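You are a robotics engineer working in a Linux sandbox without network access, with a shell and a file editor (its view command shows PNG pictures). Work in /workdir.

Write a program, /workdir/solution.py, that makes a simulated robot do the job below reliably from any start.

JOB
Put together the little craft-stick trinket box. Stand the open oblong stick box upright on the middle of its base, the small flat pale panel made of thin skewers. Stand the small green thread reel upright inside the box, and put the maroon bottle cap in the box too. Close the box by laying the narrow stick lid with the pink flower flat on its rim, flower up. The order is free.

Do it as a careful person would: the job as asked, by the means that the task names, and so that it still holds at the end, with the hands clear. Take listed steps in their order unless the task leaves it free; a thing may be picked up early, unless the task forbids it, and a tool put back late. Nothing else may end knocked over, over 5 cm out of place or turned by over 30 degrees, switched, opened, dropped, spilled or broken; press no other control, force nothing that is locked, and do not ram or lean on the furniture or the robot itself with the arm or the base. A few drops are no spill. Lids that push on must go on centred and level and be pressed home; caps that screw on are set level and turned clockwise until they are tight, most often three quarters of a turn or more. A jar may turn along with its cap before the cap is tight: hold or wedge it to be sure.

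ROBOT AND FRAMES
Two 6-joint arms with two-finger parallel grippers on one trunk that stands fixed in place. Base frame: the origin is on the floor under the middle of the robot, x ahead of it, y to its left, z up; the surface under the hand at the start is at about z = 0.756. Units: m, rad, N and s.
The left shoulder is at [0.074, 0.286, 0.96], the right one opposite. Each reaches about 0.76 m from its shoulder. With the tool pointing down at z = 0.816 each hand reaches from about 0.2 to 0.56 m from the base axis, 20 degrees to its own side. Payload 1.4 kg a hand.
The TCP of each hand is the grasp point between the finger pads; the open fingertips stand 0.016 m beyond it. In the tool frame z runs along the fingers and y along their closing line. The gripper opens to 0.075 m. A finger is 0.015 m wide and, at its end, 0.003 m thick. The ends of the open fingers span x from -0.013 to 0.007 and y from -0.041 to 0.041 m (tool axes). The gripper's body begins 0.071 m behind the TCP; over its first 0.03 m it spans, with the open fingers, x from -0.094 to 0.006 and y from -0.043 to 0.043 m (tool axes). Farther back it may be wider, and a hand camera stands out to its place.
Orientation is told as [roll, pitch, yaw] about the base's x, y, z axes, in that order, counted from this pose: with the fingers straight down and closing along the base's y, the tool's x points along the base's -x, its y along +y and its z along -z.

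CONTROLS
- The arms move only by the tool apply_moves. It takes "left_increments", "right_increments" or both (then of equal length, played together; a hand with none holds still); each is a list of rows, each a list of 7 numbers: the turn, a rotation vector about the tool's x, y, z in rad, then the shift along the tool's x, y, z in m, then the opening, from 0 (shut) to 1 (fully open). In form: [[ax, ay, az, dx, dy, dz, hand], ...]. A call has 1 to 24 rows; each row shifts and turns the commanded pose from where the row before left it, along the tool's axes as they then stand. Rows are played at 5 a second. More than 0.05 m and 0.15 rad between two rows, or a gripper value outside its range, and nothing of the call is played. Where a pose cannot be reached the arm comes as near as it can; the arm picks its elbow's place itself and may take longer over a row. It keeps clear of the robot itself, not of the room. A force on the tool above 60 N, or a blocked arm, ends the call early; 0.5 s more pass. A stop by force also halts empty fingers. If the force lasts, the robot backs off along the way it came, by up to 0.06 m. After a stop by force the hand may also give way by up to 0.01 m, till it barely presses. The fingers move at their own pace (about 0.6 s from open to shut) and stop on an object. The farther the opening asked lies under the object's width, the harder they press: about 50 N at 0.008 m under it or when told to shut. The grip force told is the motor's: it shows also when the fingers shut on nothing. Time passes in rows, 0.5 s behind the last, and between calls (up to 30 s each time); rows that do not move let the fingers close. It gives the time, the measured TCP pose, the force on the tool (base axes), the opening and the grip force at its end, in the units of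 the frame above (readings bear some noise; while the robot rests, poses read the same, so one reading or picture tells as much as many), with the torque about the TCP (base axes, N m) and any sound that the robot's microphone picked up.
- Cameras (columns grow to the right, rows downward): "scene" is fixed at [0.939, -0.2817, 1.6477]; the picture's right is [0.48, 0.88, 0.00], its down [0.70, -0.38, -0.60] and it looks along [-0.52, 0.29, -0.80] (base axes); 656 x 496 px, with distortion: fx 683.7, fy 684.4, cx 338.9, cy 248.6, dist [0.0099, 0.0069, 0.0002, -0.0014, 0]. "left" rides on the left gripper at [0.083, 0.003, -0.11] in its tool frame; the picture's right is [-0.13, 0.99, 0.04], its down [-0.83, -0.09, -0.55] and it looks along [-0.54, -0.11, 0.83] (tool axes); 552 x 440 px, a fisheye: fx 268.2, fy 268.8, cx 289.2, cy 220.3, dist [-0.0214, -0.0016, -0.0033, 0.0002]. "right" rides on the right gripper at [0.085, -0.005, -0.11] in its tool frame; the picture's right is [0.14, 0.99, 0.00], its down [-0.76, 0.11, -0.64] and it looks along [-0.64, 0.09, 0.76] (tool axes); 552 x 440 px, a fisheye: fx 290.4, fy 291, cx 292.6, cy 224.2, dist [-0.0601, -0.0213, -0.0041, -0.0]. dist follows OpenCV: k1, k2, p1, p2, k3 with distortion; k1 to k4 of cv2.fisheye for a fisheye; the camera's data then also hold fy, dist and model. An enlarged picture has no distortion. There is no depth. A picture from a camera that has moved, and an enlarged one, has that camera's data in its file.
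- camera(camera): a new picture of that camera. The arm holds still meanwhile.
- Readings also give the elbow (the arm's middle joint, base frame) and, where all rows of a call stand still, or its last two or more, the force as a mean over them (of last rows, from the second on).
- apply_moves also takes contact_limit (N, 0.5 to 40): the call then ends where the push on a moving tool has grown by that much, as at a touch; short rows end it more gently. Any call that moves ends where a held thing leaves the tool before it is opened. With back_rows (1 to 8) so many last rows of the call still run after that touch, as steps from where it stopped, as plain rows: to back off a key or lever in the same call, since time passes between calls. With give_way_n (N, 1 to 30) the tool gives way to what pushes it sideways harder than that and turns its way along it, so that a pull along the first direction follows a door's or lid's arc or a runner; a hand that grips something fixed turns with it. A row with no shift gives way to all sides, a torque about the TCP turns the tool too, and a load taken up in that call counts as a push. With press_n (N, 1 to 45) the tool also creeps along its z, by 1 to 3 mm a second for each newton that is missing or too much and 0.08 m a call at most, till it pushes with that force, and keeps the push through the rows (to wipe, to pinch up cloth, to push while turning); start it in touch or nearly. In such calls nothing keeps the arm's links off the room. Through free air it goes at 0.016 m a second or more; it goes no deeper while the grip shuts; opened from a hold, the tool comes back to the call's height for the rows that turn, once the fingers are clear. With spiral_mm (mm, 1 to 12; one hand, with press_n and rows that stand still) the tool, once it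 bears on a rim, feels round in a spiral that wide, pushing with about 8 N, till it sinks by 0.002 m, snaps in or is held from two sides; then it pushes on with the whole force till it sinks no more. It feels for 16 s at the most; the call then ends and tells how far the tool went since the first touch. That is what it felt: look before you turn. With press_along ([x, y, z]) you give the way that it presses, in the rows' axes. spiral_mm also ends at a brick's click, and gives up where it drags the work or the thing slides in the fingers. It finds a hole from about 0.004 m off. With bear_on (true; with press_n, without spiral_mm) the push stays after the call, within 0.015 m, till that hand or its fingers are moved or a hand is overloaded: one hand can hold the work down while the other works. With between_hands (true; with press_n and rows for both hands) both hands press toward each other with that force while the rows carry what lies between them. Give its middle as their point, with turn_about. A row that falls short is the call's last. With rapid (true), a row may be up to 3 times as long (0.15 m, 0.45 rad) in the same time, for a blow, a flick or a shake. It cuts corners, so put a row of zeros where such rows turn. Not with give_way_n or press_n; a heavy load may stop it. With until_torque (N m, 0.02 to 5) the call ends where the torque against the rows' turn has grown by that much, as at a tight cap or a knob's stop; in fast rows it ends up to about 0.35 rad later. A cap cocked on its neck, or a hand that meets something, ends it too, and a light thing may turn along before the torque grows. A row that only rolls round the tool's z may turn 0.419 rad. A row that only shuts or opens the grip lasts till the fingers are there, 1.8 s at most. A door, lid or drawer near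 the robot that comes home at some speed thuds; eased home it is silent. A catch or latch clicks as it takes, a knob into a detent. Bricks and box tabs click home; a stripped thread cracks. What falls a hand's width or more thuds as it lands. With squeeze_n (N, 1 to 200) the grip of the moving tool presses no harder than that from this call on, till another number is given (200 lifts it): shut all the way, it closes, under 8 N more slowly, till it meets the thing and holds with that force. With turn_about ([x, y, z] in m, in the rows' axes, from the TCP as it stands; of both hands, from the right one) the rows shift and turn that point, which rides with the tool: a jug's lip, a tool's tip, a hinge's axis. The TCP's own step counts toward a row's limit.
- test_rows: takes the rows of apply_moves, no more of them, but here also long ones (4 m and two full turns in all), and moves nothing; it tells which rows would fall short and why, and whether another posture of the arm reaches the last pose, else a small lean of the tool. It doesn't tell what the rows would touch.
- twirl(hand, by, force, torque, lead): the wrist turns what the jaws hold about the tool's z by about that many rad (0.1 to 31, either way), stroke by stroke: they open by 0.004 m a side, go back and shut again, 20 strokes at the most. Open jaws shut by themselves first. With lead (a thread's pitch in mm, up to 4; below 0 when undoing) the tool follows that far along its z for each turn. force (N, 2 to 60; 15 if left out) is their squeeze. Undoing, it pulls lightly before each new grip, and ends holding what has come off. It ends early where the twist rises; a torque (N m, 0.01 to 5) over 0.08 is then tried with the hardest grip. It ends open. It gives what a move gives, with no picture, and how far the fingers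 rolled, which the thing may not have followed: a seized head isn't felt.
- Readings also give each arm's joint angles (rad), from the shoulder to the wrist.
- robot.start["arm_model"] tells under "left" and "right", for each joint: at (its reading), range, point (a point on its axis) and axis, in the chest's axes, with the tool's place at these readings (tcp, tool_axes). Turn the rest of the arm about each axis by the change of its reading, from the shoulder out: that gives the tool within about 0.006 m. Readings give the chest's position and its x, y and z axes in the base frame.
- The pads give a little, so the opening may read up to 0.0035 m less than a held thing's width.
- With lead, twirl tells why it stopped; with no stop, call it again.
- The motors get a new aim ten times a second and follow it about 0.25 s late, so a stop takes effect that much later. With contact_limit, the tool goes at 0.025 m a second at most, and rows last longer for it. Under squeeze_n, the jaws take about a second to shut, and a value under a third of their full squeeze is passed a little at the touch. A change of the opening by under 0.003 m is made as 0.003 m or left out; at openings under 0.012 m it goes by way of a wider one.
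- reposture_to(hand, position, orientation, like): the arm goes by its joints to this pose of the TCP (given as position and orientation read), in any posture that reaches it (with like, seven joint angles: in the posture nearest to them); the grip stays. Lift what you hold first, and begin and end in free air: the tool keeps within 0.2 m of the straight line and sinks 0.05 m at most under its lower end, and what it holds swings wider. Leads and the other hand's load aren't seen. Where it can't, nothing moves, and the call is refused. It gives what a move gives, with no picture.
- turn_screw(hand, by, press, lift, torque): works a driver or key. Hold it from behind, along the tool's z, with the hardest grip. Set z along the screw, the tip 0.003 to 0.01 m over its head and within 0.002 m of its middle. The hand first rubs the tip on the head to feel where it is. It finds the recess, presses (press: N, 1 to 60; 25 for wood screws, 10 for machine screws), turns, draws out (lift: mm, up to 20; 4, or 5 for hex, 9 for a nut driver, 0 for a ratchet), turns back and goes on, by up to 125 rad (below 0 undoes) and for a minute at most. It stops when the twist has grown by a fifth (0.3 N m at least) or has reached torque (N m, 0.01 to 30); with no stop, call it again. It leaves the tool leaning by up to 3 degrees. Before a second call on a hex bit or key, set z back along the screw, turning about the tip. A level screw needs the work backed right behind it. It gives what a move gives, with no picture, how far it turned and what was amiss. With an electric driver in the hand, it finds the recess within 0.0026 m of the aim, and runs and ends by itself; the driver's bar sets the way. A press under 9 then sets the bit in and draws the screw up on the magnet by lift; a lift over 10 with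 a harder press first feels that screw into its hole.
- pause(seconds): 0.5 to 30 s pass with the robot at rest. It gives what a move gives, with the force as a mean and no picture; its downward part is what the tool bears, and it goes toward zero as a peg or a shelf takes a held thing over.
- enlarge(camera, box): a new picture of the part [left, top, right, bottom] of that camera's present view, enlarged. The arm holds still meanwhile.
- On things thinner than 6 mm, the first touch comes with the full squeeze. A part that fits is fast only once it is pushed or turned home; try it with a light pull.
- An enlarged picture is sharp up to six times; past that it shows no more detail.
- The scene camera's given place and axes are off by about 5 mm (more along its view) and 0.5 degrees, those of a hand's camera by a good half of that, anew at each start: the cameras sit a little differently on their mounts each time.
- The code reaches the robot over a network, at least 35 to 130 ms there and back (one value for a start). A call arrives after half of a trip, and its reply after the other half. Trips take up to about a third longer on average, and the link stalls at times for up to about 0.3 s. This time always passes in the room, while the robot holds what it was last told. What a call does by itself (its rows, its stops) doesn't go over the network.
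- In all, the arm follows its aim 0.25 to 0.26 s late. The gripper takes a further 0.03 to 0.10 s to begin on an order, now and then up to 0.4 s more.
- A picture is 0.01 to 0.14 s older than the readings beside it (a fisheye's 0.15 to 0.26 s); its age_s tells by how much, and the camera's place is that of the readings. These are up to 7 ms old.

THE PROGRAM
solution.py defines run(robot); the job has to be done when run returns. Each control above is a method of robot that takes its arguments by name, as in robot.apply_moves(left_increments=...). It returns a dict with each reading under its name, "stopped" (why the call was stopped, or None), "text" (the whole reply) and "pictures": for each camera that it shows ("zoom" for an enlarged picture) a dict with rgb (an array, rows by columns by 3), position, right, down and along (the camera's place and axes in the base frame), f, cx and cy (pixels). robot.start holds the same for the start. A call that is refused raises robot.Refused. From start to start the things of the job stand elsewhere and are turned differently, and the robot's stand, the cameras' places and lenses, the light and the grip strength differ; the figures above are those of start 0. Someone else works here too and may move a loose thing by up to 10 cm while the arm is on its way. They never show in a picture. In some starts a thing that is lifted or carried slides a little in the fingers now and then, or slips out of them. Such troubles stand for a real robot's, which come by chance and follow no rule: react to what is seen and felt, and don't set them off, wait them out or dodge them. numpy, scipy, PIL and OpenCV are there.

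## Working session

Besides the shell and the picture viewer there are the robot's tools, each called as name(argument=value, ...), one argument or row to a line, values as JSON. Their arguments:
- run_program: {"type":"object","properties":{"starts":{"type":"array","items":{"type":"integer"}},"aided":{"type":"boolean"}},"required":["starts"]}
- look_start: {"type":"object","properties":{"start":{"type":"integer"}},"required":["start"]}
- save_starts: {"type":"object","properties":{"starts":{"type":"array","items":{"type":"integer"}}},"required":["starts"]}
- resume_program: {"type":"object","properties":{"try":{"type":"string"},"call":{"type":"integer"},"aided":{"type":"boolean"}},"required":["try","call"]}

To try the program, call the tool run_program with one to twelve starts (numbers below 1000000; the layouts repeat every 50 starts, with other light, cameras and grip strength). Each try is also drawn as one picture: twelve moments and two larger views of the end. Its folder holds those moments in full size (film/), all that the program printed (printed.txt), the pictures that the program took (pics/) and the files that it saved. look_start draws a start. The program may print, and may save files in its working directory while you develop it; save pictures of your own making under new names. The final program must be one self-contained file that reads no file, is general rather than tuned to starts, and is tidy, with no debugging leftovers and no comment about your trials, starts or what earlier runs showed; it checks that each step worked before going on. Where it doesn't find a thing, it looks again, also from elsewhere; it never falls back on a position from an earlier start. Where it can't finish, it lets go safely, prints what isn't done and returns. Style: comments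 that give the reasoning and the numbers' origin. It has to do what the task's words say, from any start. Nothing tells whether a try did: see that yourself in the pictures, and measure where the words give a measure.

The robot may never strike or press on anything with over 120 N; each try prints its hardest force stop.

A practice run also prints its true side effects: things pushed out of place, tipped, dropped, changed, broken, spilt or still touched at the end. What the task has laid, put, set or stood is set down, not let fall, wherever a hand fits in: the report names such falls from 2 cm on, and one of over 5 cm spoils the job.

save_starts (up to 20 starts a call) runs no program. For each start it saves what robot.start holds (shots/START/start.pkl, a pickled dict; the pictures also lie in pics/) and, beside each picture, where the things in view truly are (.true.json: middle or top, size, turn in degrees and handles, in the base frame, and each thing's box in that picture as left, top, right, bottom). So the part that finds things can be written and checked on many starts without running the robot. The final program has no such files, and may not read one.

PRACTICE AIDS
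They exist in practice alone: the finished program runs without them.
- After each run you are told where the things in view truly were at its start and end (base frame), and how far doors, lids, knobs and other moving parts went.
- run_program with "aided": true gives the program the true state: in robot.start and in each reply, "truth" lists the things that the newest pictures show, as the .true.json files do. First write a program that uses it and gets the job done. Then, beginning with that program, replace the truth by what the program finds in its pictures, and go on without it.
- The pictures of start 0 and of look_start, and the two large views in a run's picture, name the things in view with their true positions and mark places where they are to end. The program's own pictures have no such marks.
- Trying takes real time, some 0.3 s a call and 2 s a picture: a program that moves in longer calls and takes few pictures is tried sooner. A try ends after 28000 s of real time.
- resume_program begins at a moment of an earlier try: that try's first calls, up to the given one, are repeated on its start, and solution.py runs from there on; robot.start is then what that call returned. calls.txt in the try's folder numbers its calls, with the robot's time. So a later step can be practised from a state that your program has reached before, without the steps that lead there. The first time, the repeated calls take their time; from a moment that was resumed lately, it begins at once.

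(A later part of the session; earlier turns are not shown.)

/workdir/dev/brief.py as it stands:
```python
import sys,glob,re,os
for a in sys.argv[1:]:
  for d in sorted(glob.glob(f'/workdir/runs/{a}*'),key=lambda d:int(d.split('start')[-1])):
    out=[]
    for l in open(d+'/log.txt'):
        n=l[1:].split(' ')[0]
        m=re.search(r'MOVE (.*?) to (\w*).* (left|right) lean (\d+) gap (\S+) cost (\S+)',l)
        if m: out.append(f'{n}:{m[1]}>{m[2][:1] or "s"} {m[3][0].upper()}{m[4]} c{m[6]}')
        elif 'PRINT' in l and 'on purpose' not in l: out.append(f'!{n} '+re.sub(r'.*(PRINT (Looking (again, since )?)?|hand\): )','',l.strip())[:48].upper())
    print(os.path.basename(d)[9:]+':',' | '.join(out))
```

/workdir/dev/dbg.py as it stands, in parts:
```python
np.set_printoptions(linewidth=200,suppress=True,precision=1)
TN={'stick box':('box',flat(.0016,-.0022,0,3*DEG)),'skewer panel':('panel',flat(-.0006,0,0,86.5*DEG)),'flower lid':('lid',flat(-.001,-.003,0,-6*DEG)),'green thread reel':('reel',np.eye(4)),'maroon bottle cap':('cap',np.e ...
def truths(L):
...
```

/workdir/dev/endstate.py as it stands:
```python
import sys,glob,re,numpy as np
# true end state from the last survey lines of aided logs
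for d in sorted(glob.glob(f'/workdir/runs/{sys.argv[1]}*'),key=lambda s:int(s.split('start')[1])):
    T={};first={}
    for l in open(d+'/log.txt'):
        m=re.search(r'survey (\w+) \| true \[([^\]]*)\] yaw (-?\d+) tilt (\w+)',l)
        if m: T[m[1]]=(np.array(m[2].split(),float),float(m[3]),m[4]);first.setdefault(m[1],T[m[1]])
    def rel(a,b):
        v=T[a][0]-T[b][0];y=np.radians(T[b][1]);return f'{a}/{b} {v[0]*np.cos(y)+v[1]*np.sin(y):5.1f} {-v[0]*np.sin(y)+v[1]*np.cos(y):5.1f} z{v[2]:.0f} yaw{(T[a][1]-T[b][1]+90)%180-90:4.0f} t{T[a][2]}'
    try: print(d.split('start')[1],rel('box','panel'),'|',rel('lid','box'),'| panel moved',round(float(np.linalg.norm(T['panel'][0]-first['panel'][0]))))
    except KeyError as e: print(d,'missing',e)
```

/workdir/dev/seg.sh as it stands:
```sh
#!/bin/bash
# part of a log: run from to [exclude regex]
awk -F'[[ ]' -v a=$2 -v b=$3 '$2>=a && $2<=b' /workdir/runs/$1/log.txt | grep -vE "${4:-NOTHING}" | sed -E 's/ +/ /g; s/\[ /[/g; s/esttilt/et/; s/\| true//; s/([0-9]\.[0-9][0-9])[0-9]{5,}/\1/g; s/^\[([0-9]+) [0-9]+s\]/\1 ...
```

run_program(
  starts=[100,101,102,103,104,105,106,107,108,109,110,111],
  aided=true,
)

```text
start 100: the program ran to its end; ended at 428 s after 530 calls; force stops 0; side effects: none; picture: runs/032_start100/film.png
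truly, at the start (base frame, m): stick box middle [0.518, -0.142, 0.779], turned -9.0 degrees; middle of the skewer panel, across the skewers top [0.555, -0.019, 0.763], turned -154.0 degrees; green thread reel middle [0.405, 0.151, 0.766], turned 107.0 degrees; stick box top [0.518, -0.145, 0.765], turned -5.0 degrees; maroon bottle cap middle [0.538, 0.262, 0.762], turned -120.0 degrees; flower lid middle [0.381, -0.241, 0.769], turned 95.0 degrees; peg lever middle [0.443, 0.069, 0.767], turned to -0.0 degrees (shut 0.0, open 16.0); clamping peg middle [0.444, 0.075, 0.76], turned -96.0 degrees; skewer panel middle [0.555, -0.019, 0.76], turned -154.0 degrees; wood chip middle [0.703, -0.327, 0.834], turned -121.0 degrees
truly, at the end (base frame, m): stick box middle [0.552, -0.02, 0.786], turned 108.0 degrees; middle of the skewer panel, across the skewers top [0.555, -0.019, 0.763], turned -154.0 degrees; green thread reel middle [0.547, 0.0, 0.782], turned -19.0 degrees; stick box top [0.554, -0.019, 0.772], turned 113.0 degrees; maroon bottle cap middle [0.563, -0.037, 0.778], turned -98.0 degrees; flower lid middle [0.558, -0.016, 0.821], turned 118.0 degrees
truly, parts that move: peg lever turns from 0 (shut) to 16 (open) degrees: -0 at the start, -0 to -0 on the way, -0 at the end
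The trinket box is put together.

start 101: the program ran to its end; ended at 513 s after 579 calls; force stops 0; side effects: none; picture: runs/032_start101/film.png
truly, at the start (base frame, m): stick box middle [0.593, -0.148, 0.784], turned 143.0 degrees; middle of the skewer panel, across the skewers top [0.534, 0.031, 0.768], turned 166.0 degrees; green thread reel middle [0.55, 0.158, 0.771], turned -18.0 degrees; stick box top [0.594, -0.146, 0.77], turned 147.0 degrees; maroon bottle cap middle [0.454, 0.258, 0.767], turned -11.0 degrees; flower lid middle [0.433, -0.229, 0.774], turned 100.0 degrees; peg lever middle [0.434, 0.081, 0.772], turned to -0.0 degrees (shut 0.0, open 16.0); clamping peg middle [0.433, 0.087, 0.764], turned -85.0 degrees; skewer panel middle [0.534, 0.031, 0.764], turned 166.0 degrees
truly, at the end (base frame, m): stick box middle [0.534, 0.032, 0.791], turned -111.0 degrees; middle of the skewer panel, across the skewers top [0.534, 0.031, 0.768], turned 166.0 degrees; green thread reel middle [0.529, 0.016, 0.787], turned 59.0 degrees; stick box top [0.532, 0.033, 0.777], turned -106.0 degrees; maroon bottle cap middle [0.538, 0.052, 0.783], turned 7.0 degrees; flower lid middle [0.532, 0.037, 0.826], turned 81.0 degrees
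truly, parts that move: peg lever turns from 0 (shut) to 16 (open) degrees: -0 at the start, -0 to -0 on the way, -0 at the end
The trinket box is put together.

start 102: the program ran to its end; ended at 649 s after 705 calls; force stops 0; side effects: none; picture: runs/032_start102/film.png
truly, at the start (base frame, m): stick box middle [0.508, -0.21, 0.79], turned -155.0 degrees; middle of the skewer panel, across the skewers top [0.521, -0.023, 0.775], turned -154.0 degrees; green thread reel middle [0.582, 0.158, 0.778], turned 87.0 degrees; stick box top [0.506, -0.208, 0.777], turned -151.0 degrees; maroon bottle cap middle [0.354, 0.205, 0.774], turned -97.0 degrees; flower lid middle [0.38, -0.126, 0.781], turned 126.0 degrees; peg lever middle [0.436, 0.154, 0.779], turned to -0.0 degrees (shut 0.0, open 16.0); clamping peg middle [0.436, 0.161, 0.771], turned -90.0 degrees; skewer panel middle [0.521, -0.023, 0.771], turned -154.0 degrees
truly, at the end (base frame, m): stick box middle [0.516, -0.022, 0.797], turned 109.0 degrees; middle of the skewer panel, across the skewers top [0.521, -0.023, 0.775], turned -154.0 degrees; green thread reel middle [0.51, 0.0, 0.794], turned 19.0 degrees; stick box top [0.519, -0.02, 0.784], turned 113.0 degrees; maroon bottle cap middle [0.525, -0.04, 0.79], turned -169.0 degrees; flower lid middle [0.52, -0.018, 0.833], turned 116.0 degrees; cotton rag middle [0.508, 0.664, 0.769], its own corners [[0.349, 0.783, 0.769], [0.384, 0.525, 0.77], [0.648, 0.554, 0.768], [0.614, 0.811, 0.77]], 100% lying open
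truly, parts that move: peg lever turns from 0 (shut) to 16 (open) degrees: -0 at the start, -0 to -0 on the way, -0 at the end
Not done: the lid does not lie flat on the box.

start 103: the program ran to its end; ended at 305 s after 402 calls; force stops 0; side effects: none; picture: runs/032_start103/film.png
truly, at the start (base frame, m): stick box middle [0.598, -0.145, 0.787], turned -128.0 degrees; middle of the skewer panel, across the skewers top [0.489, -0.009, 0.772], turned -13.0 degrees; green thread reel middle [0.493, 0.164, 0.775], turned 42.0 degrees; stick box top [0.596, -0.144, 0.774], turned -124.0 degrees; maroon bottle cap middle [0.399, 0.294, 0.771], turned -178.0 degrees; flower lid middle [0.482, -0.222, 0.778], turned 77.0 degrees; peg lever middle [0.447, 0.095, 0.775], turned to -0.0 degrees (shut 0.0, open 16.0); clamping peg middle [0.447, 0.102, 0.768], turned -84.0 degrees; skewer panel middle [0.489, -0.009, 0.768], turned -13.0 degrees; pen stand with a star middle [0.698, 0.184, 0.806], turned -125.0 degrees
truly, at the end (base frame, m): stick box middle [0.488, -0.008, 0.794], turned -110.0 degrees; middle of the skewer panel, across the skewers top [0.489, -0.009, 0.772], turned -13.0 degrees; green thread reel middle [0.479, -0.025, 0.791], turned -62.0 degrees; stick box top [0.486, -0.007, 0.781], turned -105.0 degrees; maroon bottle cap middle [0.49, 0.012, 0.787], turned 171.0 degrees; flower lid middle [0.485, -0.007, 0.83], turned -100.0 degrees
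truly, parts that move: peg lever turns from 0 (shut) to 16 (open) degrees: -0 at the start, -0 to -0 on the way, -0 at the end
The trinket box is put together.

start 104: the program ran to its end; ended at 313 s after 416 calls; force stops 0; side effects: none; picture: runs/032_start104/film.png
truly, at the start (base frame, m): stick box middle [0.487, -0.128, 0.791], turned -106.0 degrees; middle of the skewer panel, across the skewers top [0.52, 0.02, 0.775], turned -62.0 degrees; green thread reel middle [0.498, 0.162, 0.778], turned 26.0 degrees; stick box top [0.484, -0.128, 0.777], turned -102.0 degrees; maroon bottle cap middle [0.456, 0.346, 0.774], turned 108.0 degrees; flower lid middle [0.339, -0.171, 0.781], turned -13.0 degrees; peg lever middle [0.366, 0.105, 0.779], turned to -0.0 degrees (shut 0.0, open 16.0); clamping peg middle [0.366, 0.111, 0.772], turned -85.0 degrees; skewer panel middle [0.52, 0.02, 0.772], turned -62.0 degrees; pen stand with a star middle [0.662, 0.129, 0.81], turned -142.0 degrees
truly, at the end (base frame, m): stick box middle [0.522, 0.017, 0.798], turned -160.0 degrees; middle of the skewer panel, across the skewers top [0.52, 0.019, 0.775], turned -62.0 degrees; green thread reel middle [0.501, 0.011, 0.794], turned 50.0 degrees; stick box top [0.521, 0.019, 0.784], turned -155.0 degrees; maroon bottle cap middle [0.539, 0.025, 0.79], turned 44.0 degrees; flower lid middle [0.524, 0.017, 0.833], turned 28.0 degrees; cotton rag middle [0.388, 0.708, 0.769], its own corners [[0.22, 0.813, 0.77], [0.276, 0.559, 0.77], [0.537, 0.609, 0.769], [0.482, 0.863, 0.77]], 100% lying open
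truly, parts that move: peg lever turns from 0 (shut) to 16 (open) degrees: -0 at the start, -0 to -0 on the way, -0 at the end
The trinket box is put together.

start 105: the program ran to its end; ended at 285 s after 372 calls; force stops 0; side effects: none; picture: runs/032_start105/film.png
truly, at the start (base frame, m): stick box middle [0.587, -0.24, 0.787], turned 121.0 degrees; middle of the skewer panel, across the skewers top [0.448, -0.091, 0.771], turned 155.0 degrees; green thread reel middle [0.49, 0.132, 0.774], turned 167.0 degrees; stick box top [0.589, -0.238, 0.773], turned 125.0 degrees; maroon bottle cap middle [0.559, 0.258, 0.77], turned 99.0 degrees; flower lid middle [0.398, -0.248, 0.777], turned -179.0 degrees; skewer panel middle [0.448, -0.091, 0.768], turned 155.0 degrees; peg lever middle [0.509, 0.046, 0.775], turned to -0.0 degrees (shut 0.0, open 16.0); clamping peg middle [0.508, 0.052, 0.767], turned -88.0 degrees
truly, at the end (base frame, m): stick box middle [0.451, -0.091, 0.794], turned -120.0 degrees; middle of the skewer panel, across the skewers top [0.448, -0.091, 0.771], turned 155.0 degrees; green thread reel middle [0.441, -0.109, 0.79], turned 167.0 degrees; stick box top [0.448, -0.09, 0.78], turned -115.0 degrees; maroon bottle cap middle [0.456, -0.074, 0.786], turned 101.0 degrees; flower lid middle [0.448, -0.091, 0.829], turned -110.0 degrees
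truly, parts that move: peg lever turns from 0 (shut) to 16 (open) degrees: -0 at the start, -0 to -0 on the way, -0 at the end
The trinket box is put together.

start 106: the program ran to its end; ended at 409 s after 541 calls; force stops 0; side effects: none; picture: runs/032_start106/film.png
truly, at the start (base frame, m): stick box middle [0.618, -0.288, 0.778], turned 180.0 degrees; middle of the skewer panel, across the skewers top [0.623, -0.153, 0.763], turned -15.0 degrees; green thread reel middle [0.579, 0.116, 0.765], turned 5.0 degrees; stick box top [0.618, -0.285, 0.765], turned -176.0 degrees; maroon bottle cap middle [0.437, 0.201, 0.761], turned -153.0 degrees; flower lid middle [0.424, -0.189, 0.769], turned 12.0 degrees; peg lever middle [0.487, 0.051, 0.766], turned to -0.0 degrees (shut 0.0, open 16.0); clamping peg middle [0.487, 0.057, 0.759], turned -90.0 degrees
truly, at the end (base frame, m): stick box middle [0.619, -0.15, 0.785], turned 69.0 degrees; middle of the skewer panel, across the skewers top [0.623, -0.152, 0.763], turned -15.0 degrees; green thread reel middle [0.627, -0.132, 0.782], turned -118.0 degrees; stick box top [0.622, -0.15, 0.772], turned 73.0 degrees; maroon bottle cap middle [0.622, -0.167, 0.778], turned 108.0 degrees; flower lid middle [0.627, -0.15, 0.821], turned 76.0 degrees; cotton rag middle [0.518, 0.705, 0.756], its own corners [[0.36, 0.824, 0.757], [0.394, 0.566, 0.758], [0.658, 0.594, 0.756], [0.625, 0.851, 0.758]], 100% lying open
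truly, parts that move: peg lever turns from 0 (shut) to 16 (open) degrees: -0 at the start, -0 to -0 on the way, -0 at the end
The trinket box is put together.

start 107: the program ran to its end; ended at 444 s after 593 calls; force stops 0; side effects: none; picture: runs/032_start107/film.png
truly, at the start (base frame, m): stick box middle [0.498, -0.201, 0.774], turned -61.0 degrees; middle of the skewer panel, across the skewers top [0.513, -0.01, 0.758], turned 139.0 degrees; green thread reel middle [0.552, 0.2, 0.761], turned -28.0 degrees; stick box top [0.496, -0.202, 0.76], turned -57.0 degrees; maroon bottle cap middle [0.547, 0.324, 0.757], turned -65.0 degrees; flower lid middle [0.369, -0.16, 0.764], turned 112.0 degrees; peg lever middle [0.432, 0.097, 0.762], turned to -0.0 degrees (shut 0.0, open 16.0); clamping peg middle [0.433, 0.103, 0.755], turned -97.0 degrees; skewer panel middle [0.513, -0.01, 0.755], turned 139.0 degrees
truly, at the end (base frame, m): stick box middle [0.514, -0.006, 0.781], turned 44.0 degrees; middle of the skewer panel, across the skewers top [0.513, -0.01, 0.758], turned 139.0 degrees; green thread reel middle [0.526, 0.004, 0.777], turned -19.0 degrees; stick box top [0.516, -0.007, 0.767], turned 49.0 degrees; maroon bottle cap middle [0.504, -0.023, 0.773], turned -134.0 degrees; flower lid middle [0.524, -0.009, 0.817], turned 56.0 degrees
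truly, parts that move: peg lever turns from 0 (shut) to 16 (open) degrees: -0 at the start, -0 to -0 on the way, -0 at the end
The trinket box is put together.

start 108: the program ran to its end; ended at 311 s after 397 calls; force stops 0; side effects: none; picture: runs/032_start108/film.png
truly, at the start (base frame, m): stick box middle [0.492, -0.031, 0.78], turned 8.0 degrees; middle of the skewer panel, across the skewers top [0.5, 0.082, 0.765], turned -81.0 degrees; green thread reel middle [0.515, 0.272, 0.768], turned 75.0 degrees; stick box top [0.493, -0.033, 0.767], turned 12.0 degrees; maroon bottle cap middle [0.475, 0.33, 0.764], turned 24.0 degrees; flower lid middle [0.344, -0.008, 0.771], turned -76.0 degrees; peg lever middle [0.347, 0.242, 0.768], turned to -0.0 degrees (shut 0.0, open 16.0); clamping peg middle [0.346, 0.249, 0.761], turned -84.0 degrees; skewer panel middle [0.5, 0.082, 0.761], turned -81.0 degrees; pen stand with a star middle [0.642, 0.213, 0.799], turned -136.0 degrees
truly, at the end (base frame, m): stick box middle [0.496, 0.086, 0.787], turned 2.0 degrees; middle of the skewer panel, across the skewers top [0.5, 0.082, 0.765], turned -81.0 degrees; green thread reel middle [0.514, 0.085, 0.784], turned 82.0 degrees; stick box top [0.496, 0.083, 0.774], turned 7.0 degrees; maroon bottle cap middle [0.478, 0.081, 0.78], turned -64.0 degrees; flower lid middle [0.495, 0.083, 0.823], turned -168.0 degrees; peg lever middle [0.347, 0.242, 0.768], turned to -0.0 degrees (shut 0.0, open 16.0); clamping peg middle [0.346, 0.249, 0.761], turned -84.0 degrees
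truly, parts that move: peg lever turns from 0 (shut) to 16 (open) degrees: -0 at the start, -0 to -0 on the way, -0 at the end
The trinket box is put together.

start 109: the program ran to its end; ended at 377 s after 462 calls; force stops 0; side effects: none; picture: runs/032_start109/film.png
truly, at the start (base frame, m): stick box middle [0.572, -0.24, 0.778], turned 108.0 degrees; middle of the skewer panel, across the skewers top [0.577, -0.046, 0.763], turned -167.0 degrees; green thread reel middle [0.618, 0.102, 0.766], turned -42.0 degrees; stick box top [0.574, -0.239, 0.765], turned 112.0 degrees; maroon bottle cap middle [0.424, 0.109, 0.762], turned -67.0 degrees; flower lid middle [0.378, -0.23, 0.769], turned 148.0 degrees; peg lever middle [0.503, -0.001, 0.767], turned to -0.0 degrees (shut 0.0, open 16.0); clamping peg middle [0.503, 0.005, 0.759], turned -95.0 degrees; skewer panel middle [0.577, -0.046, 0.759], turned -167.0 degrees
truly, at the end (base frame, m): stick box middle [0.581, -0.044, 0.785], turned 96.0 degrees; middle of the skewer panel, across the skewers top [0.577, -0.046, 0.763], turned -167.0 degrees; green thread reel middle [0.58, -0.024, 0.782], turned -107.0 degrees; stick box top [0.584, -0.043, 0.772], turned 100.0 degrees; maroon bottle cap middle [0.588, -0.061, 0.778], turned -67.0 degrees; flower lid middle [0.589, -0.041, 0.821], turned 109.0 degrees
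truly, parts that move: peg lever turns from 0 (shut) to 16 (open) degrees: -0 at the start, -0 to -0 on the way, -0 at the end
The trinket box is put together.

start 110: the program ran to its end; ended at 327 s after 425 calls; force stops 0; side effects: none; picture: runs/032_start110/film.png
truly, at the start (base frame, m): stick box middle [0.544, -0.258, 0.783], turned -176.0 degrees; middle of the skewer panel, across the skewers top [0.548, -0.118, 0.768], turned -56.0 degrees; green thread reel middle [0.511, -0.011, 0.771], turned 121.0 degrees; stick box top [0.543, -0.255, 0.77], turned -171.0 degrees; maroon bottle cap middle [0.531, 0.135, 0.767], turned 53.0 degrees; flower lid middle [0.394, -0.203, 0.774], turned -38.0 degrees; peg lever middle [0.466, -0.002, 0.771], turned to -0.0 degrees (shut 0.0, open 16.0); clamping peg middle [0.466, 0.005, 0.764], turned -94.0 degrees; skewer panel middle [0.548, -0.118, 0.764], turned -56.0 degrees
truly, at the end (base frame, m): stick box middle [0.551, -0.122, 0.79], turned -152.0 degrees; green thread reel middle [0.531, -0.129, 0.787], turned 156.0 degrees; stick box top [0.549, -0.119, 0.777], turned -148.0 degrees; maroon bottle cap middle [0.566, -0.106, 0.783], turned 89.0 degrees; flower lid middle [0.546, -0.117, 0.826], turned -145.0 degrees; cotton rag middle [0.504, 0.651, 0.761], its own corners [[0.355, 0.782, 0.762], [0.37, 0.522, 0.763], [0.635, 0.53, 0.761], [0.622, 0.789, 0.763]], 100% lying open
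truly, parts that move: peg lever turns from 0 (shut) to 16 (open) degrees: -0 at the start, -0 to -0 on the way, -0 at the end
The trinket box is put together.

start 111: the program ran to its end; ended at 357 s after 519 calls; force stops 0; side effects: none; picture: runs/032_start111/film.png
truly, at the start (base frame, m): stick box middle [0.574, -0.125, 0.78], turned -34.0 degrees; middle of the skewer panel, across the skewers top [0.524, 0.106, 0.765], turned 38.0 degrees; green thread reel middle [0.566, 0.31, 0.767], turned 74.0 degrees; stick box top [0.573, -0.127, 0.767], turned -30.0 degrees; maroon bottle cap middle [0.479, 0.264, 0.763], turned -140.0 degrees; flower lid middle [0.436, -0.099, 0.77], turned 150.0 degrees; peg lever middle [0.424, 0.165, 0.768], turned to -0.0 degrees (shut 0.0, open 16.0); clamping peg middle [0.423, 0.172, 0.761], turned -83.0 degrees; skewer panel middle [0.524, 0.106, 0.761], turned 38.0 degrees
truly, at the end (base frame, m): stick box middle [0.523, 0.102, 0.787], turned 121.0 degrees; middle of the skewer panel, across the skewers top [0.524, 0.106, 0.765], turned 38.0 degrees; green thread reel middle [0.513, 0.121, 0.784], turned 21.0 degrees; stick box top [0.525, 0.104, 0.774], turned 125.0 degrees; maroon bottle cap middle [0.536, 0.087, 0.78], turned -111.0 degrees; flower lid middle [0.522, 0.108, 0.823], turned 133.0 degrees; cotton rag middle [0.431, 0.745, 0.758], its own corners [[0.26, 0.845, 0.759], [0.324, 0.593, 0.76], [0.583, 0.651, 0.758], [0.52, 0.903, 0.76]], 100% lying open
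truly, parts that move: peg lever turns from 0 (shut) to 16 (open) degrees: -0 at the start, -0 to -0 on the way, -0 at the end
Giving up, since no hand can take the lid where it belongs.
Not done: the lid does not lie flat on the box.
```

```bash
cd /workdir && python dev/endstate.py 032; python dev/brief.py 032 | sed 's/THE TRINKET BOX IS PUT TOGETHER/OK/; s/THE HELD THING LEFT THE TOOL; THE COMMANDED POSE/slip/g' | cut -c1-520
```

```text
100 box/panel  -1.5  -1.4 z7 yaw  -1 t0 | lid/box  -0.5  -7.8 z45 yaw   1 t0 | panel moved 0
101 box/panel   0.6  -3.2 z7 yaw   0 t0 | lid/box  -5.0   1.9 z45 yaw   3 t0 | panel moved 0
102 box/panel  -4.1  -2.5 z7 yaw   0 t0 | lid/box  -0.0  -5.9 z45 yaw  -2 t0 | panel moved 0
103 box/panel  -0.7   2.9 z7 yaw  -1 t0 | lid/box  -2.2  -4.0 z45 yaw   1 t0 | panel moved 0
104 box/panel  -0.4  -0.9 z7 yaw  -2 t0 | lid/box  -2.6   6.1 z45 yaw  -1 t0 | panel moved 1
105 box/panel   0.1  -0.2 z7 yaw   1 t0 | lid/box  -0.8  -3.5 z45 yaw   1 t0 | panel moved 0
106 box/panel   2.1   1.5 z7 yaw   0 t0 | lid/box   0.2  -8.4 z46 yaw  -2 t0 | panel moved 1
107 box/panel  -5.0  -0.4 z7 yaw   1 t0 | lid/box   2.6 -10.1 z45 yaw   3 t0 | panel moved 0
108 box/panel  -2.1   1.5 z7 yaw  -1 t0 | lid/box  -2.1   2.4 z45 yaw   1 t0 | panel moved 0
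109 box/panel  -2.7   6.0 z7 yaw  -1 t0 | lid/box  -0.3  -9.3 z45 yaw   4 t0 | panel moved 0
110 box/panel  -0.9  -3.3 z7 yaw   1 t0 | lid/box  -0.5  -7.6 z45 yaw  -2 t0 | panel moved 0
111 box/panel  -1.2   0.1 z7 yaw   0 t0 | lid/box   3.5  -3.3 z46 yaw   3 t0 | panel moved 0
100: 8:box>s R20 c12.7 | 74:cap>b L20 c2.5 | 189:reel>b L20 c3.6 | !204 THE REEL IS NO LONGER THERE. | 220:reel>b L30 c3.9 | 358:box>p R30 c3.3 | 442:lid>b R30 c3.9 | !530 OK.
101: 8:box>s R30 c13.9 | 78:cap>b L30 c3.2 | 189:reel>b L30 c4.0 | !202 THE REEL IS NO LONGER THERE. | 220:reel>b L30 c4.5 | !275 slip | 301:box>p L30 c3.3 | 375:lid>b R35 c6.4 | !408 slip | 428:lid>b R30 c6.1 | !479 slip | 499:lid>b R35 c6.3 | !579 OK.
102: 8:box>p R20 c12.3 | 92:cap>b R30 c3.9 | 196:reel>b L30 c3.9 | 302:lid>b R30 c3.6 | 396:lid>s R40 c10.9 | !403 THE LID IS NOT WHERE IT WAS. | 416:lid>s R40 c11.7 | !422 THE LID IS NOT WHERE IT WAS. | 435:lid>s R40 c11.8 | !441 THE LID IS NOT WHERE IT WAS. | 454:lid>s R40 c11.9 | !460 THE LID IS NOT WHERE IT WAS. | 473:lid>s R40 c12.3 | !479 THE LID IS NOT WHERE IT WAS. | 492:lid>s R35 c12.3 | !498 THE LID IS NOT WHERE IT WAS. | 511:lid>s R45 c12.7 | !517 THE LID IS NOT WHERE IT WAS. | 530:lid>s R45 c13.1 | !536
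103: 8:box>p R30 c14.1 | 94:cap>b L20 c2.5 | 213:reel>b L30 c7.5 | 320:lid>b R0 c3.5 | !402 OK.
104: 8:box>p R30 c9.9 | 82:cap>b L30 c3.2 | !86 THE CAP IS NOT WHERE IT WAS. | 98:cap>b L30 c3.6 | 216:reel>b L30 c3.9 | 326:lid>b L30 c3.6 | !416 OK.
105: 8:box>p R30 c13.0 | 82:cap>b L30 c3.3 | 195:reel>b R35 c5.9 | 299:lid>b R0 c2.5 | !372 OK.
106: 8:box>s R30 c13.7 | !44 slip | 53:box>s R20 c13.2 | 121:cap>b L20 c3.2 | 231:reel>b L30 c3.9 | 368:box>p R30 c3.4 | 460:lid>b R35 c3.7 | !541 OK.
107: 9:box>p R30 c14.1 | 101:cap>b L30 c3.4 | 217:reel>b L30 c7.2 | 324:lid>b R20 c4.3 | !338 THE LID IS NO LONGER THERE. | 362:lid>b R20 c5.7 | !403 slip | 429:lid>b R30 c4.5 | 505:lid>b L35 c4.5 | !593 OK.
108: 8:box>p L30 c10.8 | 85:cap>b L20 c2.5 | 196:reel>b L20 c5.5 | 308:lid>b L10 c3.2 | !397 OK.
109: 8:box>s R20 c13.5 | 69:cap>b L20 c2.5 | 182:reel>b L30 c4.1 | 312:box>p R35 c3.9 | 384:lid>b R40 c5.3 | !462 OK.
110: 8:cap>b R40 c6.5 | !99 slip | 115:reel>b R30 c3.9 | 212:box>p R20 c2.6 | !245 slip | 268:box>p R30 c2.7 | 354:lid>b R20 c3.0 | !425 OK.
111: 8:box>s R30 c13.2 | 71:cap>b L20 c2.5 | 185:reel>b L20 c3.6 | 295:box>p L20 c2.5 | 369:lid>b L30 c4.3 | 488:lid>b L40 c1039.4 | !488 GIVING UP, SINCE NO HAND CAN TAKE THE LID WHERE  | !519 NOT DONE: THE LID DOES NOT LIE FLAT ON THE BOX.
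```

```bash
cd /workdir && sed -i "s/flat(-.001,-.003,0,-6\*DEG)/flat(-.001,.0015,0,-6*DEG)/" dev/dbg.py; dev/seg.sh 032_start102 378 404 "miss|fit (reel|cap|fallen)" 120 | cut -c1-110; echo; dev/seg.sh 032_start111 440 490 "miss|fit (reel|cap|fallen)|fit lid 0.(02|15)|hold" 120 | cut -c1-100 | head -50
```

```text
378 fit lid 0 0.12 [0.7 -0.7 2.2 0. -0. 4.3] #309
379 fit lid 0 0.11 [-0.1 -2.2 0.9 0. -0. -0.1] #310
380 fit lid 0 0.11 [2.8 -6.1 4.6 0.2 -0. 4.6] #311
380 fit lid 0.15 0.11 [0. 0.3 0.2 0.3 3.7 3.4] #312
380 fit lid 0.15 0.11 [0.4 -2.2 -1.6 -2.2 3.6 -1.8] #313
380 fit lid 0.15 0.21 [3.1 -4.4 -2.6 -0.6 -18.7 1.8] #314
381 fit lid 0 0.49 [-1.4 3.8 -6.3 -0.3 0. -2.4] #315
382 fit lid 0 0.44 [8.2 -3.9 -3.4 0.1 0.1 1.6] #316
382 fit lid 0.15 0.49 [2. -0.7 -0.8 -1. 0.9 -1.9] #317
382 fit lid 0.02 0.41 [-6.6 0.9 1.7 5.7 6.4 3.8] #318
383 fit lid 0 0.49 [-1.5 3.9 -6.4 -0.3 0. -2.4] #319
384 fit lid 0 0.49 [-2.3 7.1 1.5 -0.1 0. 1.7] #320
385 fit lid 0 0.27 [-2.9 -3.4 -4.1 -0.1 0. -3.1] #321
385 fit lid 0.15 0.5 [2. -0.7 -0.8 -1. 0.9 -1.9] #322
385 fit lid 0.02 0.37 [-1.5 1.9 1.5 2.3 8.2 3.4] #323
385 fit lid 0.02 0.21 [-0.8 -1.4 -0.4 1.6 0.1 2. ] #324
386 fit lid 0 0.5 [-1.3 3.7 -6.1 -0.2 0. -2.4] #325
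387 fit lid 0 0.31 [-4.5 4.5 -3.9 -0.2 -0.1 0.2] #326
388 fit lid 0 0.12 [-1.5 -4.9 -1.9 0. 0. -2.9] #327
388 fit lid 0.15 0.49 [2. -0.7 -0.8 -1. 0.9 -1.9] #328
388 fit lid 0.02 0.54 [-2.1 -0.2 2.7 4.4 -0.2 -1.7] #329
388 fit lid 0.02 0.15 [6. 1.8 -2.1 -3.4 -3.1 0.6] #330
389 fit box -0.1 0.79 [0. 0.1 0.1 0. -0. -0.1] #331
389 fit box 0 0.81 [-2.1 2.5 -2.6 -0.3 0.1 -0.2] #332
390 fit panel -0.1 1.0 [0. 0.1 0. -0. 0. -0. ] #333
396 survey panel  [521.5 -22.7 768. ] yaw -68 tilt 0 err [1.5 -10.7 -8. ] et 0.0
396 survey box  [517.6 -19.8 775. ] yaw 112 tilt 0 err [1.8 -11.7 -8. ] et 0.0
396 survey lid  [523.1 -17.6 820. ] yaw 110 tilt 0 err [-11.5 -13.5 -9.2] et 19.5
396 survey cap  [525. -40. 784.] yaw -169 tilt 0 err [-35.3 47.4 26.8] et 0.0
396 MOVE lid to [46. -18.] right lean 40 gap 0.056 cost 10.9 [27.4 17.8 24.8]
399 search lid [(0.74, [10.0, 3.0]), (0.41, [-23.0, -3.0]), (0.3, [-38.0, -46.0])] #340
400 fit lid 0 0.61 [-1.3 -0. 3.4 1.5 0.5 -7.1] #341
401 fit lid 0 0.18 [1.3 -1.1 -1.6 -1.2 1.1 4.3] #342
402 fit lid 0 0.37 [-0.1 -6.7 0.4 -0.2 -0.4 3.8] #343
403 fit lid 0 0.28 [-3.1 -0.2 1.3 0.7 0.2 -2.7] #344
403 fit lid 0.02 0.63 [5.8 2.5 1.2 -1. 2.2 -5. ] #345
403 fit lid 0.02 0.22 [-1.1 0.6 -0.4 -8.2 2.7 0.4] #346
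403 fit lid 0.02 0.29 [-4.2 2.6 -0.3 4.7 -1.9 -3.6] #347
403 fit lid 0.02 0.4 [8.7 0.8 1.7 -12.2 2. -7.7] #348
403 look lid [72.5 0.9]  [523.1 -17.6 820. ] yaw 110 tilt 0 err [0.4 -8.1 -1.6] et 0.0
403 bias right [6.3 5.4 7.6] shift [9.6 0.3 4. ] True
403 PRINT Looking again, since the lid is not where it was.

440 fit box 0 0.88 [-0.1 0.1 0. 0.5 0. 0. ] #321
440 look box [34.8 4. ]  [524.1 104.5 764. ] yaw 124 tilt 0 err [-2.3 5.6 -0.4] et 0.0
441 fit lid -0.12 0.29 [-0. 0.1 -0. -0. -0. 0. ] #322
441 fit lid 0.1 0.48 [-0.8 0.3 -0.5 0.3 -0.9 -0.7] #323
441 at seat [-1.3 0.5 -2. 1.7 2.2 0.5]  [523.9 110.3 808. ] yaw 127 tilt 5 err [-0.8 -0.7 1.4] et 4.
443 opened 47.19 of 46.9
452 fit lid 0 0.47 [3.6 -5.4 2.9 0.2 0.1 -0. ] #324
452 fit lid 0 0.46 [1.3 1.5 -0.5 -0. -0.1 -0.1] #325
453 fit lid -0.1 0.0 [0. 0. 0. 0. 0. 0.] #328
454 fit lid 0 0.13 [-1.7 0.1 -2.5 -0. -0. 3.7] #329
455 fit lid 0 0.17 [-0.8 1.9 -2.1 -0.1 0. 2.7] #330
456 fit lid 0 0.12 [0.5 0.5 0.9 0. 0. 0.5] #331
457 fit lid 0 0.47 [3.4 -4.7 2.3 0.1 0.1 0.5] #335
458 fit lid 0 0.33 [4.4 -1. -5.6 -0. 0. -1.2] #336
459 fit lid 0 0.23 [-3.4 3.4 5. 0. 0. 3.6] #337
460 fit lid 0 0.49 [4. -5.7 3.3 0.1 0.1 0. ] #341
461 fit lid 0 0.41 [4.5 2.9 10.5 0.2 0. -4.3] #342
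462 fit lid 0 0.1 [-0.8 -0.4 -0.2 -0. 0. 0.8] #343
463 fit lid 0 0.49 [3.6 -5.4 3. 0.2 0.1 -0. ] #347
464 fit lid 0 0.29 [2.7 -0.4 4.6 0.1 0.1 1.5] #348
465 fit lid 0 0.09 [-0.9 -2.8 0.1 -0. -0. 7.4] #349
466 fit lid 0 0.27 [2.8 -0.3 2.5 0.1 0. 3.6] #350
467 fit lid 0 0.49 [3.6 -5.3 3. 0.1 0.1 -0. ] #355
468 fit lid 0 0.26 [-1.1 -0.7 0.6 0. 0. 4.5] #356
469 fit lid 0 0.47 [3. -4.3 1.8 0.1 0.1 0.5] #359
470 fit lid 0 0.06 [1.5 5.5 2. 0. -0. 1.6] #360
471 fit lid 0 0.29 [-3.2 -4.1 -3.1 -0.1 -0.1 -7.2] #361
472 fit lid 0 0.1 [-4.3 -4.7 -0. 0. 0. 2.4] #362
473 fit lid 0 0.5 [3.6 -5.5 3. 0.2 0.1 -0. ] #367
474 fit lid 0 0.22 [1.6 -3.8 -1.8 0. 0. -7.6] #368
475 fit lid 0 0.04 [3.8 0.7 -1.4 0. -0. 0.7] #369
476 fit lid 0 0.1 [-2.2 2.5 2.3 0. 0. 1.4] #370
477 fit box -0.1 0.57 [-0.3 0.1 0.4 -0. -0. -0.3] #375
477 fit box 0 0.63 [-2.4 1.8 -1.7 -0.4 -0.1 -1.9] #376
477 fit box 0 0.34 [-2.5 3.5 -0.9 0.1 -0. -8.6] #377
477 fit box 0 0.61 [4.7 -3. 5. -0.4 -0. -3.5] #378
477 fit box 0 0.29 [-4.8 5. -4.8 0. -0. 3. ] #379
477 fit box 0.15 0.65 [-2. 1.4 -1.3 -0.5 -0.2 -1.9] #380
478 fit panel -0.1 0.88 [-0. -0. -0. 0. -0. 0.] #381
485 fit lid -0.1 0.0 [0. 0. 0. 0. 0. 0.] #388
486 fit lid 0 0.15 [-0.1 -0.4 -3. -0.1 -0. 2.6] #389
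487 fit lid 0 0.17 [-0.5 1.8 -2.2 -0.1 -0. 3.1] #390
488 fit lid 0 0.58 [-1.7 1.3 1.1 -0. 0. -0.6] #391
488 survey panel  [523.5 105.6 757. ] yaw 124 tilt 0 err [-3.8 0.6 3. ] et 0.0
488 survey box  [524.1 104.5 764. ] yaw 124 tilt 0 err [-3.2 0.8 3. ] et 0.0
488 survey lid  [524.9 109.3 810. ] yaw 127 tilt 0 err [16.2 1.7 -43. ] et 0.0
488 MOVE lid to box left lean 40 gap 0.056 cost 1039.4 [27.4 17.8 24.8]
488 PRINT Giving up, since no hand can take the lid where it belongs.
490 fit lid 0 0.47 [1.5 -2.4 2.3 0.1 -0. 0.5] #395
```

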